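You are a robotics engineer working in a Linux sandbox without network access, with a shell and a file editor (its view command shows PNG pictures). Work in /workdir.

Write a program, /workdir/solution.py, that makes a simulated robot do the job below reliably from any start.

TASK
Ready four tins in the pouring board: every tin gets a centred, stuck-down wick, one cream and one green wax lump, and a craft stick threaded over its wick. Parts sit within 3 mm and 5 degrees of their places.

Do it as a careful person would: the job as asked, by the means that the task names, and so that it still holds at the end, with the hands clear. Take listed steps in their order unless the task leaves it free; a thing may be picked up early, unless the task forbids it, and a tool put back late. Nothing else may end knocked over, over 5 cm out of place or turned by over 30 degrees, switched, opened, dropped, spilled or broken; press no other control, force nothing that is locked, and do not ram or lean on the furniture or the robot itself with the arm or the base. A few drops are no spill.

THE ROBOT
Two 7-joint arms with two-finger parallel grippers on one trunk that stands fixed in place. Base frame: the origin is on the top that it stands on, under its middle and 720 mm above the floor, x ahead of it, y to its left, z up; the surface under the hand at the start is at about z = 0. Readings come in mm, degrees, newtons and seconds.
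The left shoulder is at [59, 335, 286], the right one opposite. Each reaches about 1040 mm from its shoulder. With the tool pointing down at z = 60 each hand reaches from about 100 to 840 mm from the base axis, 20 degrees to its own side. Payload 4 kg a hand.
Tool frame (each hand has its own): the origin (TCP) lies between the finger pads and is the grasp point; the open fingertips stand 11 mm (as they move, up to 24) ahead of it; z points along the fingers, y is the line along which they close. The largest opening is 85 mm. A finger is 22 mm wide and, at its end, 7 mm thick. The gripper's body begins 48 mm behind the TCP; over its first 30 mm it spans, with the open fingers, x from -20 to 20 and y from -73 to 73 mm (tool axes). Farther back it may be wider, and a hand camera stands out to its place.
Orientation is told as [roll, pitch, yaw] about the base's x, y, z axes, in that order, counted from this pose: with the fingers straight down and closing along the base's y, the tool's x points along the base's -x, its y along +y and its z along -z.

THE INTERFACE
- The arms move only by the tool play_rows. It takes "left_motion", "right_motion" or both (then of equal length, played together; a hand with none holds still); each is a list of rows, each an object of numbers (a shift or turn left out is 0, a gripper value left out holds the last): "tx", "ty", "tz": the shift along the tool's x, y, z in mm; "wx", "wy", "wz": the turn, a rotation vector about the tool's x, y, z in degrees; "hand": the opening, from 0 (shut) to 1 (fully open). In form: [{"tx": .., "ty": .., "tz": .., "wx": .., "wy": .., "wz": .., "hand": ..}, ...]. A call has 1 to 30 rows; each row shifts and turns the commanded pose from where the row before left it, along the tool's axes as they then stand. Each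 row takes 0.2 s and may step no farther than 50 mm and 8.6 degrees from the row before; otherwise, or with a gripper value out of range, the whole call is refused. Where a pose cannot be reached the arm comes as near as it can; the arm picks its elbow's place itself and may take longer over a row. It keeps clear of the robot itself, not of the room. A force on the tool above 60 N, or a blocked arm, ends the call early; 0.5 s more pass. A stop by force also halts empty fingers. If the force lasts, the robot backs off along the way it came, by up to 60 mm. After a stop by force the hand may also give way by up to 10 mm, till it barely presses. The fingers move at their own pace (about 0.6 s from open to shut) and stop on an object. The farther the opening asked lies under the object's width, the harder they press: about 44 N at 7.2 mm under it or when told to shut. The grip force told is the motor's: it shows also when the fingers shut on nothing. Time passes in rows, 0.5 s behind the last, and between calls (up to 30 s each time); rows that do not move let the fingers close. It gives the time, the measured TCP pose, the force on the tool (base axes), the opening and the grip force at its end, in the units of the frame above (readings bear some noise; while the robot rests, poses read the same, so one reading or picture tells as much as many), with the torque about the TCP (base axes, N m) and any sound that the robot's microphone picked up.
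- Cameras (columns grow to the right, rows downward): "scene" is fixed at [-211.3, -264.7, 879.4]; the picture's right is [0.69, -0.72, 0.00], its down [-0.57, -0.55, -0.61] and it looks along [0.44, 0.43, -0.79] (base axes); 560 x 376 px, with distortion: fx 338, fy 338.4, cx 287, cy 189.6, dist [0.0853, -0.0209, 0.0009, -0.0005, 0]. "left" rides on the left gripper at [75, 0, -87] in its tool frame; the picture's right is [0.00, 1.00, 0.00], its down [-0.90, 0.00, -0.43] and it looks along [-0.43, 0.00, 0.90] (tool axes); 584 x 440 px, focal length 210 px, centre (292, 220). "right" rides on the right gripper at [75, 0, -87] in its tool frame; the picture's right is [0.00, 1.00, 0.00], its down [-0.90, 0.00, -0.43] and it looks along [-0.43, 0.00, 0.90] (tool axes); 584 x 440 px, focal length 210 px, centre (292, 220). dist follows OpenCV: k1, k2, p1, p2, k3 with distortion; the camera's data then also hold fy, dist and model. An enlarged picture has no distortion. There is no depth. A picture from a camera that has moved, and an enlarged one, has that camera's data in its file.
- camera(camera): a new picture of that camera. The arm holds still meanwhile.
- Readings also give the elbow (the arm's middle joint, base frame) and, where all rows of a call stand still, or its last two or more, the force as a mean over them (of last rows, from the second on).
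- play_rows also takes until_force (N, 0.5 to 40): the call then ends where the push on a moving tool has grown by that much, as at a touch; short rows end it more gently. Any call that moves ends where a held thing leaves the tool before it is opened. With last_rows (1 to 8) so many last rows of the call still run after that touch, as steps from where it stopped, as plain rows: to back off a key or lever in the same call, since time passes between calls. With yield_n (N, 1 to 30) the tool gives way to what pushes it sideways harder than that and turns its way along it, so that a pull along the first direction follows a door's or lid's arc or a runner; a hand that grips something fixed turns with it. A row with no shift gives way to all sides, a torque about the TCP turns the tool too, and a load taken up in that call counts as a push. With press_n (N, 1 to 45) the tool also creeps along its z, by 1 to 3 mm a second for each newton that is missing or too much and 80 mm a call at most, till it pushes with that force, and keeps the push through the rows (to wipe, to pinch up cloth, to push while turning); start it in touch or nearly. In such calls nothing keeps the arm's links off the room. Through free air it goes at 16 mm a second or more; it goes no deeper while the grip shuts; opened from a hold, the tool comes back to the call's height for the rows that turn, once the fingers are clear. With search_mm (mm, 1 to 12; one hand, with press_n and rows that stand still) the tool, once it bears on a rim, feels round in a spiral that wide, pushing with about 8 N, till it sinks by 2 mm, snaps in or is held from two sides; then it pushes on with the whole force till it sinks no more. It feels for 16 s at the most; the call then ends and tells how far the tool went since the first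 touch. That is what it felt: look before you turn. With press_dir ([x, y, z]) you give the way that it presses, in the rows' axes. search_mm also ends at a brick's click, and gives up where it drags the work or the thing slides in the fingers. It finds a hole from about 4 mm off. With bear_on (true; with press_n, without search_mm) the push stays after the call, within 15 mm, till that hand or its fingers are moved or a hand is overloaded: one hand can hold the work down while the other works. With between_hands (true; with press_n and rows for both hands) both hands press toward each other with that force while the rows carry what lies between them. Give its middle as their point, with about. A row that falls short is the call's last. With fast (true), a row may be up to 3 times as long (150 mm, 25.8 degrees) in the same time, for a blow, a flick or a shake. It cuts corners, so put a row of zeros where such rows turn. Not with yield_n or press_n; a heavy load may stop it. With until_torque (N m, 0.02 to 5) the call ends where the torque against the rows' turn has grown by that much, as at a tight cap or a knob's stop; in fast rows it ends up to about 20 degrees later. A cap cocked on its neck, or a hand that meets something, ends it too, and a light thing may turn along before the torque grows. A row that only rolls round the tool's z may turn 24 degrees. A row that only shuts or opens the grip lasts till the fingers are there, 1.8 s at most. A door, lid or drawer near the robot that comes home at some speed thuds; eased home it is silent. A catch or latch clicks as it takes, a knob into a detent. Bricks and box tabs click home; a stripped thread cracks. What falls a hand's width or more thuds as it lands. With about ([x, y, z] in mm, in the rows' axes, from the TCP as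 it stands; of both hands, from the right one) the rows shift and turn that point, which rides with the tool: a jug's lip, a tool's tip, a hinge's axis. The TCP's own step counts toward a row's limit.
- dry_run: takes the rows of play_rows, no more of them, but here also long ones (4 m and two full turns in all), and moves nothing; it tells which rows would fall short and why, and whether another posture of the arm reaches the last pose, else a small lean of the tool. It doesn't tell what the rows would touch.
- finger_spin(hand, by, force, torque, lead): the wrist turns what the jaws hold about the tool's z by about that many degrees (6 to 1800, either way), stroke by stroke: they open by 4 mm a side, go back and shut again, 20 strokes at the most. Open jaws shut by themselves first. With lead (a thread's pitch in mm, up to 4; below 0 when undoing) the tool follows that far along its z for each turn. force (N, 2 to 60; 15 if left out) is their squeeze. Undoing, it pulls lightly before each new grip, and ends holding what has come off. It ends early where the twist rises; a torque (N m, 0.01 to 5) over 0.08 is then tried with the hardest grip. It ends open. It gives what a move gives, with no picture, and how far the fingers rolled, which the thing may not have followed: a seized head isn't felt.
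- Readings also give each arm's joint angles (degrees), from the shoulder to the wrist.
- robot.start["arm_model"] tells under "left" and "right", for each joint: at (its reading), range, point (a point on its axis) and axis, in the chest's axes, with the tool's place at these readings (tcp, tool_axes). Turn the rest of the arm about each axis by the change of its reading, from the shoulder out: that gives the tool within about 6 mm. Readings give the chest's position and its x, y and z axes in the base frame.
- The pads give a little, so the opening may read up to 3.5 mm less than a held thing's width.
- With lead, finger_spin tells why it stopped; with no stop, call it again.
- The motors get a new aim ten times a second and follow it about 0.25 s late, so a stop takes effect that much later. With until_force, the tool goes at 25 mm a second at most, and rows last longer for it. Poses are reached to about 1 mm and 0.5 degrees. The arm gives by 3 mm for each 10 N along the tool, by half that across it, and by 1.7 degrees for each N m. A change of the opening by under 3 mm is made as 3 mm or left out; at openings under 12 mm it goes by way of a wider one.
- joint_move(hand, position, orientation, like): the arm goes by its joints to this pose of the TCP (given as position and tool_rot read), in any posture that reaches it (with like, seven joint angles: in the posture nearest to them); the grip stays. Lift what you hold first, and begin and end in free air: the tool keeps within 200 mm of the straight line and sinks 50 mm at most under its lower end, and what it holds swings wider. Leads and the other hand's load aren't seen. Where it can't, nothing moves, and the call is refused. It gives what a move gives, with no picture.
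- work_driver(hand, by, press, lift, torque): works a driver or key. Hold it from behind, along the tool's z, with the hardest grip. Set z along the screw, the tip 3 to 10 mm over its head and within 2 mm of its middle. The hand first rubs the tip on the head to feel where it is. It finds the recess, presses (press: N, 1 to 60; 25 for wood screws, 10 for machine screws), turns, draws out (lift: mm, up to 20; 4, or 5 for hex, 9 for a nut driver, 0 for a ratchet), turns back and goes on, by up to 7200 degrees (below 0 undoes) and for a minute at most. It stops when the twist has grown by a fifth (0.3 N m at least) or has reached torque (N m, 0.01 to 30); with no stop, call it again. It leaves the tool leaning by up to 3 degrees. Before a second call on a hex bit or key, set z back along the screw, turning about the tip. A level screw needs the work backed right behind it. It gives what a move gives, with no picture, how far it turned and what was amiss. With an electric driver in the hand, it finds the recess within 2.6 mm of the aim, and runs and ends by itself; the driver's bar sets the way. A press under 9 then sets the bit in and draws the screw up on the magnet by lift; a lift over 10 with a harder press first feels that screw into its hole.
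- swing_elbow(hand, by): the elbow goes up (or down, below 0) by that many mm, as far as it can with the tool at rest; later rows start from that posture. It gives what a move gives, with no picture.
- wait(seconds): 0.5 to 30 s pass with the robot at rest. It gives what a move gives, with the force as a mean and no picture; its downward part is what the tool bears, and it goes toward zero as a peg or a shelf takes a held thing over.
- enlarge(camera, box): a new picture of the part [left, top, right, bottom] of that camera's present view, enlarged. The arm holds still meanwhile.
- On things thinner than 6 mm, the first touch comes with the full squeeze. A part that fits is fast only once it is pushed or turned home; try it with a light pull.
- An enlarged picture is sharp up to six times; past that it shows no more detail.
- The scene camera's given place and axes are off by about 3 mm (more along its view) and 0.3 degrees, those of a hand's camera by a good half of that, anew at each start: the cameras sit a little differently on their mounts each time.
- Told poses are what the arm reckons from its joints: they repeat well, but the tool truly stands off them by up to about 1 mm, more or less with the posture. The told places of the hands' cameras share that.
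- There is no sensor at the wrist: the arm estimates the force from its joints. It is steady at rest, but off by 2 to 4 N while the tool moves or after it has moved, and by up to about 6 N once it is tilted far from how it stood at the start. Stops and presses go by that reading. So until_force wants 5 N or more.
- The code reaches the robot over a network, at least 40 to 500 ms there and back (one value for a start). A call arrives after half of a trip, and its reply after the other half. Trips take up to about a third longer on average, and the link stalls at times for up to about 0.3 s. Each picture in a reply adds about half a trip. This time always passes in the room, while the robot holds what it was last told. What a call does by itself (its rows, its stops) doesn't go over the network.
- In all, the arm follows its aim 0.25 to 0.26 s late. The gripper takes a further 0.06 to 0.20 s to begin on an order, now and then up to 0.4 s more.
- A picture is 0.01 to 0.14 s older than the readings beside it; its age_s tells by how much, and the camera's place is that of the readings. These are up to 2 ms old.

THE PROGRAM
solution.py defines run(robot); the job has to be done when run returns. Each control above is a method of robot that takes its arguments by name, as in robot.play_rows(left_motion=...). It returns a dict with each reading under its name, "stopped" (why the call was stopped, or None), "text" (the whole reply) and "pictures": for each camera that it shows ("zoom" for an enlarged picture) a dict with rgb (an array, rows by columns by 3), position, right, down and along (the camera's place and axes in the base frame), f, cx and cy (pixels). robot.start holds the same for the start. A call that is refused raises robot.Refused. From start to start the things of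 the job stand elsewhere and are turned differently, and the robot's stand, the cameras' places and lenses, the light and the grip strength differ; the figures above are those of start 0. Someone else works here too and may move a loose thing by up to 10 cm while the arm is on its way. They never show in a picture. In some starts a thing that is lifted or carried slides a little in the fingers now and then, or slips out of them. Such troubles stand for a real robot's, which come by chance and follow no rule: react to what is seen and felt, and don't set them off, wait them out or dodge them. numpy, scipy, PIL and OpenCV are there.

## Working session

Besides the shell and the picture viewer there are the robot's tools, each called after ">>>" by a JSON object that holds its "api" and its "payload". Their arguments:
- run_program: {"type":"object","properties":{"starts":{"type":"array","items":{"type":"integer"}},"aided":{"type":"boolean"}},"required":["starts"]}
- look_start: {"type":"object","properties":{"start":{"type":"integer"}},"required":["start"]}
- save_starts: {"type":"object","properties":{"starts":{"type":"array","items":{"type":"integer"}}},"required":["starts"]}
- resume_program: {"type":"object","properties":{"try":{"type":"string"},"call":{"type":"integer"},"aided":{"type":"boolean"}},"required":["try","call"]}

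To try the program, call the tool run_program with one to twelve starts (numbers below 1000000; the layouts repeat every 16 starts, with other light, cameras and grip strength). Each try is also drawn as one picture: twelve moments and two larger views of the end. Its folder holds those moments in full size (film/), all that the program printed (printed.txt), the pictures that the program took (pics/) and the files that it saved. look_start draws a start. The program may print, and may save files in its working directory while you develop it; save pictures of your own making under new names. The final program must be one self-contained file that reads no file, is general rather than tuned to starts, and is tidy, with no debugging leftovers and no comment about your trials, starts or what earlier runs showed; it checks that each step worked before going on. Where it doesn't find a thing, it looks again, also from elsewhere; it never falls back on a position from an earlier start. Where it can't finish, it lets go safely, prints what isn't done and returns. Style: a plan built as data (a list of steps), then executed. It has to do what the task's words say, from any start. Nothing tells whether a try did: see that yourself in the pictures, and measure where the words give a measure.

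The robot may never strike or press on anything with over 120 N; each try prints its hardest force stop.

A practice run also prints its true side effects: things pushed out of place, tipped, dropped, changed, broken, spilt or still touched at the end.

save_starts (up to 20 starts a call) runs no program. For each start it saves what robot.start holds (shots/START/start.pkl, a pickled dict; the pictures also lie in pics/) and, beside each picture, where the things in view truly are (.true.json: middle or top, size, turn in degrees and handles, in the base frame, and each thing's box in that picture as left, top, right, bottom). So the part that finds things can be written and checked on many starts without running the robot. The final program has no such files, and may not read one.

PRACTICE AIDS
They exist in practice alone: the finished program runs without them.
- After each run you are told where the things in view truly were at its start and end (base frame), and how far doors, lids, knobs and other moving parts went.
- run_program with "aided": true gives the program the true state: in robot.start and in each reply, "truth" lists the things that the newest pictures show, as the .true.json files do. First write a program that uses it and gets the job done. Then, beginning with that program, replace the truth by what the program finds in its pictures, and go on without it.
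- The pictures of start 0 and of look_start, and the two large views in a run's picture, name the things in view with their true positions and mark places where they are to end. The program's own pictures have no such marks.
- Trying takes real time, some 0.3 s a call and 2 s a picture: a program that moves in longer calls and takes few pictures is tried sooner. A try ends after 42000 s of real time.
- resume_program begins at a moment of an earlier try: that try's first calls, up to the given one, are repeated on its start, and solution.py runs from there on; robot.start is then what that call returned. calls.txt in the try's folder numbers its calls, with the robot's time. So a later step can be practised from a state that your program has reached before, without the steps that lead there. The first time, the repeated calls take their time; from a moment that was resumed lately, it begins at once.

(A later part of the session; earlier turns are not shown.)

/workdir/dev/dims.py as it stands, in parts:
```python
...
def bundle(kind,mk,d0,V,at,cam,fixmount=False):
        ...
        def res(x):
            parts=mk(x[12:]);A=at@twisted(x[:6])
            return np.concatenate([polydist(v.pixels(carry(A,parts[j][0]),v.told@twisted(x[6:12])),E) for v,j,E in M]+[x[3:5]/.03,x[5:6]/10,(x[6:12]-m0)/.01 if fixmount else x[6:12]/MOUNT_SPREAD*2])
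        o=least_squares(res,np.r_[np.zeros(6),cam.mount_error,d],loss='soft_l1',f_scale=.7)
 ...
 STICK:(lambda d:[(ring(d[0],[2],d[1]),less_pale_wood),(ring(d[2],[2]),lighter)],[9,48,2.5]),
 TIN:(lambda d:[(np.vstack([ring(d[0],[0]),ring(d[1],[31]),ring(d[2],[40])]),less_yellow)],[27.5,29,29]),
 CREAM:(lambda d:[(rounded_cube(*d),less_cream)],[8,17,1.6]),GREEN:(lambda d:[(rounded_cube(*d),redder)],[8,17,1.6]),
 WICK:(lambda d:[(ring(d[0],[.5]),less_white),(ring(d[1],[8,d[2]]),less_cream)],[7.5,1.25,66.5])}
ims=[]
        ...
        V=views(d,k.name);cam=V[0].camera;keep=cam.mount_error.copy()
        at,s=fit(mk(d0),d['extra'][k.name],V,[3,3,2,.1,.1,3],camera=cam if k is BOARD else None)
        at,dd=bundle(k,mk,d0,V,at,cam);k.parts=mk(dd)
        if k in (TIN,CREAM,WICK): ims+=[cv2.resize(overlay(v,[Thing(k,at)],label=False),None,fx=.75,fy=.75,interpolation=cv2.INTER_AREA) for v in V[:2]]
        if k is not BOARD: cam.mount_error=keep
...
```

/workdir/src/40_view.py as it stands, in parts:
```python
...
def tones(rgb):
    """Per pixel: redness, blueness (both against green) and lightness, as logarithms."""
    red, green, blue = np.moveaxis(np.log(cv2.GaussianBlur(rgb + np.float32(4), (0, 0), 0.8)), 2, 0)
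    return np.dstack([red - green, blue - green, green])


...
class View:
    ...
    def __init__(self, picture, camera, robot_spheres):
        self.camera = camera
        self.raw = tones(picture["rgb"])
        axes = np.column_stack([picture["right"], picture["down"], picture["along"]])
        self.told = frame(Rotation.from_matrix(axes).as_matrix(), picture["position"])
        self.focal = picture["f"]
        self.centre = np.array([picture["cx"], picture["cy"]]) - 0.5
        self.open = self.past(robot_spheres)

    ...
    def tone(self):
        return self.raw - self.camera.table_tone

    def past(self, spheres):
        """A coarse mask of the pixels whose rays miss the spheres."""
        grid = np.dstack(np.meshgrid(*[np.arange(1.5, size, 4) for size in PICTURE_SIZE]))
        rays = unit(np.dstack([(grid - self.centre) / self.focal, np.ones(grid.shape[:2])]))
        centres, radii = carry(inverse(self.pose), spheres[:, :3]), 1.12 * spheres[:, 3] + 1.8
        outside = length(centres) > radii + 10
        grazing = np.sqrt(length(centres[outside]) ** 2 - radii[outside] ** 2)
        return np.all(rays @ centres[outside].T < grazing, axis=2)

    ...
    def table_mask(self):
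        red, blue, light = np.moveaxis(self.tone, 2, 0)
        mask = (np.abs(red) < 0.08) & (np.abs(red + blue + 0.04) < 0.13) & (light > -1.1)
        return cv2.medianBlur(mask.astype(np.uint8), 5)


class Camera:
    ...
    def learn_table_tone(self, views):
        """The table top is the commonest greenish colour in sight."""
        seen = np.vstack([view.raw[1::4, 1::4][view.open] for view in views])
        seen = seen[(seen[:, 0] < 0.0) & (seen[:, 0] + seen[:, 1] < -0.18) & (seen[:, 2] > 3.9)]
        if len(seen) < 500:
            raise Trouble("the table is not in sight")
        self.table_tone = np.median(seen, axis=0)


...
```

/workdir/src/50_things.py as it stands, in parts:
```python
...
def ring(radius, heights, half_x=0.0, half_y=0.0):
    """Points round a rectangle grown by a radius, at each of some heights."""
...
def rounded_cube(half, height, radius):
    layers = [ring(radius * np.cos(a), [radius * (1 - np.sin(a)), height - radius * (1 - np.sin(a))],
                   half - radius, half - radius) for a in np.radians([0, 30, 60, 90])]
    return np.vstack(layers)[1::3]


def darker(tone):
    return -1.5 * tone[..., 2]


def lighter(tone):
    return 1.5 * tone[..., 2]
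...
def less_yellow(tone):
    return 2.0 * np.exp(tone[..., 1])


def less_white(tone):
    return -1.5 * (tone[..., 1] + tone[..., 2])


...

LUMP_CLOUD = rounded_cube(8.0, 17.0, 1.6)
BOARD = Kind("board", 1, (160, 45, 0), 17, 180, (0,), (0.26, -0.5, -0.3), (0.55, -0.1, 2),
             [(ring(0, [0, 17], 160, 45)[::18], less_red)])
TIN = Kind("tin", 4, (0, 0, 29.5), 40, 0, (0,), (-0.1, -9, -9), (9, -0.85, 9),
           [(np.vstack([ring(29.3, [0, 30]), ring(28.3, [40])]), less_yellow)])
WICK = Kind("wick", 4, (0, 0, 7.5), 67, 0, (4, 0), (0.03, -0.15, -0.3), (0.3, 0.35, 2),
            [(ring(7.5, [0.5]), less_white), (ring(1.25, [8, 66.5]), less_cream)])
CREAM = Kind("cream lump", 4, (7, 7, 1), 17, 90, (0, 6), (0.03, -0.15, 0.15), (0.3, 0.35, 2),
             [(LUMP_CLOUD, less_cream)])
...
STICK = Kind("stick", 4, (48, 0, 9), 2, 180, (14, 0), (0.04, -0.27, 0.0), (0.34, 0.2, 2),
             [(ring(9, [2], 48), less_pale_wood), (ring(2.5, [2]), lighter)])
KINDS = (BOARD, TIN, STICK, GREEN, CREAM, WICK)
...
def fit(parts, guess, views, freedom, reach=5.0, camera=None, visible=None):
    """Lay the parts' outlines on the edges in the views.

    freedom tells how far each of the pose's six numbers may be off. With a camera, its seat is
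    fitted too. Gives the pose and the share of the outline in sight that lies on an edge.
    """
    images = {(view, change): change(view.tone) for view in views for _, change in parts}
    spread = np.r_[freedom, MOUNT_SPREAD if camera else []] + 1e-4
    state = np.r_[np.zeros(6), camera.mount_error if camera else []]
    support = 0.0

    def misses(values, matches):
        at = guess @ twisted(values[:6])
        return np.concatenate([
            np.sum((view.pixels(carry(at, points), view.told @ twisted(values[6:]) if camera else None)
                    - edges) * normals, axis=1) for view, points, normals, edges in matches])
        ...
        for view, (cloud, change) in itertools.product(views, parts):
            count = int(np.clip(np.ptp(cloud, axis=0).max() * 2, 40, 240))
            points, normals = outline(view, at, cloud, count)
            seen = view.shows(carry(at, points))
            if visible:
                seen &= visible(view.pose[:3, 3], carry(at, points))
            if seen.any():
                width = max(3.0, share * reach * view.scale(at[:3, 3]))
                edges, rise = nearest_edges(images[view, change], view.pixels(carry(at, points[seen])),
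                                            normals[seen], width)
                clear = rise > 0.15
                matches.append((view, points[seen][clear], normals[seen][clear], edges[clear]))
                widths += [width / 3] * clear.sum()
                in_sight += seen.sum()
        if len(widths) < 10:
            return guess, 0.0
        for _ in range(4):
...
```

View /workdir/pics/m.png

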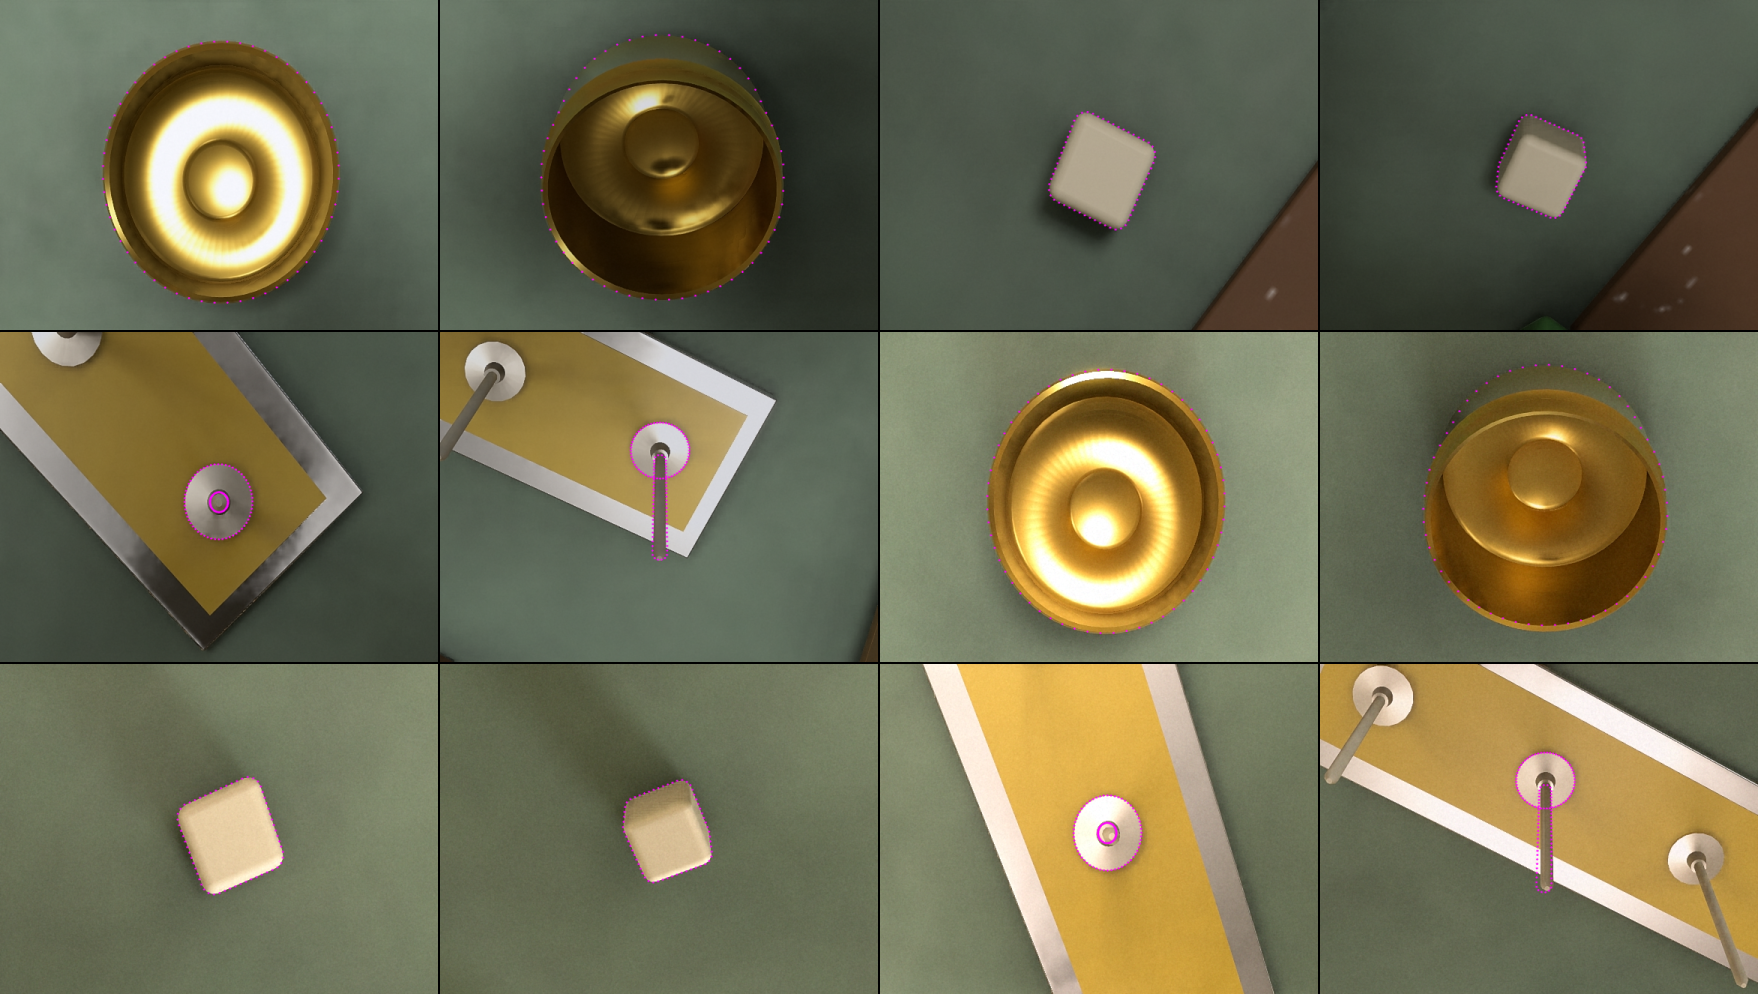

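```bash
cd /workdir && python3 - <<'EOF'
p='/workdir/src/40_view.py';s=open(p).read()
s=s.replace('''    """Per pixel: redness, blueness (both against green) and lightness, as logarithms."""''','''    """Per pixel, as logarithms: red and blue against green, and green against its surroundings."""''')
s=s.replace('''    return np.dstack([red - green, blue - green, green])''','''    return np.dstack([red - green, blue - green, green - cv2.blur(green, (91, 91))])''')
s=s.replace('''        self.raw = tones(picture["rgb"])
''','''        self.raw = tones(picture["rgb"])
        self.lit = picture["rgb"][..., 1] > 28
        self.images = {}
''')
s=s.replace('''    def past(self''','''    def image(self, measure):
        """The picture as some measure of its tones."""
        if measure not in self.images:
            self.images[measure] = measure(self.tone)
        return self.images[measure]

    def past(self''')
s=s.replace('''        red, blue, light = np.moveaxis(self.tone, 2, 0)''','''        red, blue, _ = np.moveaxis(self.tone, 2, 0)''').replace("& (light > -1.1)","& self.lit")
s=s.replace("view.raw[1::4, 1::4][view.open]","view.raw[1::4, 1::4][view.open & view.lit[1::4, 1::4]]").replace(" & (seen[:, 2] > 3.9)","")
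s=s.replace("self.table_tone = np.median(seen, axis=0)","self.table_tone[:2] = np.median(seen, axis=0)[:2]")
open(p,'w').write(s)

p='/workdir/src/50_things.py';s=open(p).read()
s=s.replace("return 2.0 * np.exp(tone[..., 1])","return 1.5 * tone[..., 1].clip(-0.8, 0.0)")
s=s.replace('''def darker(tone):
    return -1.5 * tone[..., 2]


''','')
s=s.replace('''def less_white(tone):
    return -1.5 * (tone[..., 1] + tone[..., 2])
''','''def less_silver(tone):
    return 3.5 * np.hypot(tone[..., 0] - 0.15, (tone[..., 1] - 0.15).clip(-0.8, 0))


def less_grey(tone):
    return 4.0 * np.hypot(tone[..., 0] - 0.17, (tone[..., 1] + 0.05).clip(-0.7))
''')
s=s.replace("rounded_cube(8.0, 17.0, 1.6)","rounded_cube(8.05, 17.2, 2.4)")
s=s.replace("[(ring(7.5, [0.5]), less_white), (ring(1.25, [8, 66.5]), less_cream)]","[(ring(7.5, [0.5]), less_silver), (ring(1.35, [8, 66]), less_grey)]")
s=s.replace("(0.26, -0.5, -0.3)","(0.26, -0.5, -0.35)").replace("(0.03, -0.15, 0.15)","(0.03, -0.15, 0.12)").replace("(0.03, -0.15, -0.3)","(0.03, -0.15, -0.6)")
s=s.replace("[(ring(9, [2], 48), less_pale_wood), (ring(2.5, [2]), lighter)]","[(ring(9.1, [1.8], 47.8), less_pale_wood), (ring(2.4, [1.8]), lighter)]")
s=s.replace('''    images = {(view, change): change(view.tone) for view in views for _, change in parts}
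''','').replace("images[view, change]","view.image(change)")
open(p,'w').write(s)
p='/workdir/dev/dims.py';s=open(p).read()
s=s.replace("less_white","less_silver").replace("[8,d[2]]),less_cream","[8,d[2]]),less_grey").replace("[x[3:5]/.03,","[x[3:5]/.03,(A[2:3,3]-Z0)/.05*(kind is TIN),").replace("[27.5,29,29]","[29,29.3,28.3]").replace("        at,s=fit","        Z0=d['extra'][k.name][2,3];at,s=fit").replace("(TIN,CREAM,WICK)","(TIN,WICK)").replace("V[:2]","V[1:4:2]")
open(p,'w').write(s)
EOF
python3 dev/dims.py 023_start44 023_start53 | grep -e tin -e wick
```

```text
tin         5 pos [300.88 234.35  -0.  ] mount [-0.16  0.79 -1.3   0.07 -0.01 -0.05] dims [29.01 29.75 28.44] mad px 0.31
wick        5 pos [261.82 -94.93  -8.09] mount [-0.43 -4.06 10.4   0.22  0.05  0.05] dims [ 7.61  1.36 65.25] mad px 0.33
tin         5 pos [469.93 592.95  -0.  ] mount [-0.37  0.08 -0.69 -0.14 -0.01 -0.07] dims [28.88 29.62 28.42] mad px 0.34
wick        5 pos [207.01 164.29   4.73] mount [-0.59  0.09  0.34 -0.12  0.05 -0.03] dims [ 7.59  1.32 64.65] mad px 0.37
```

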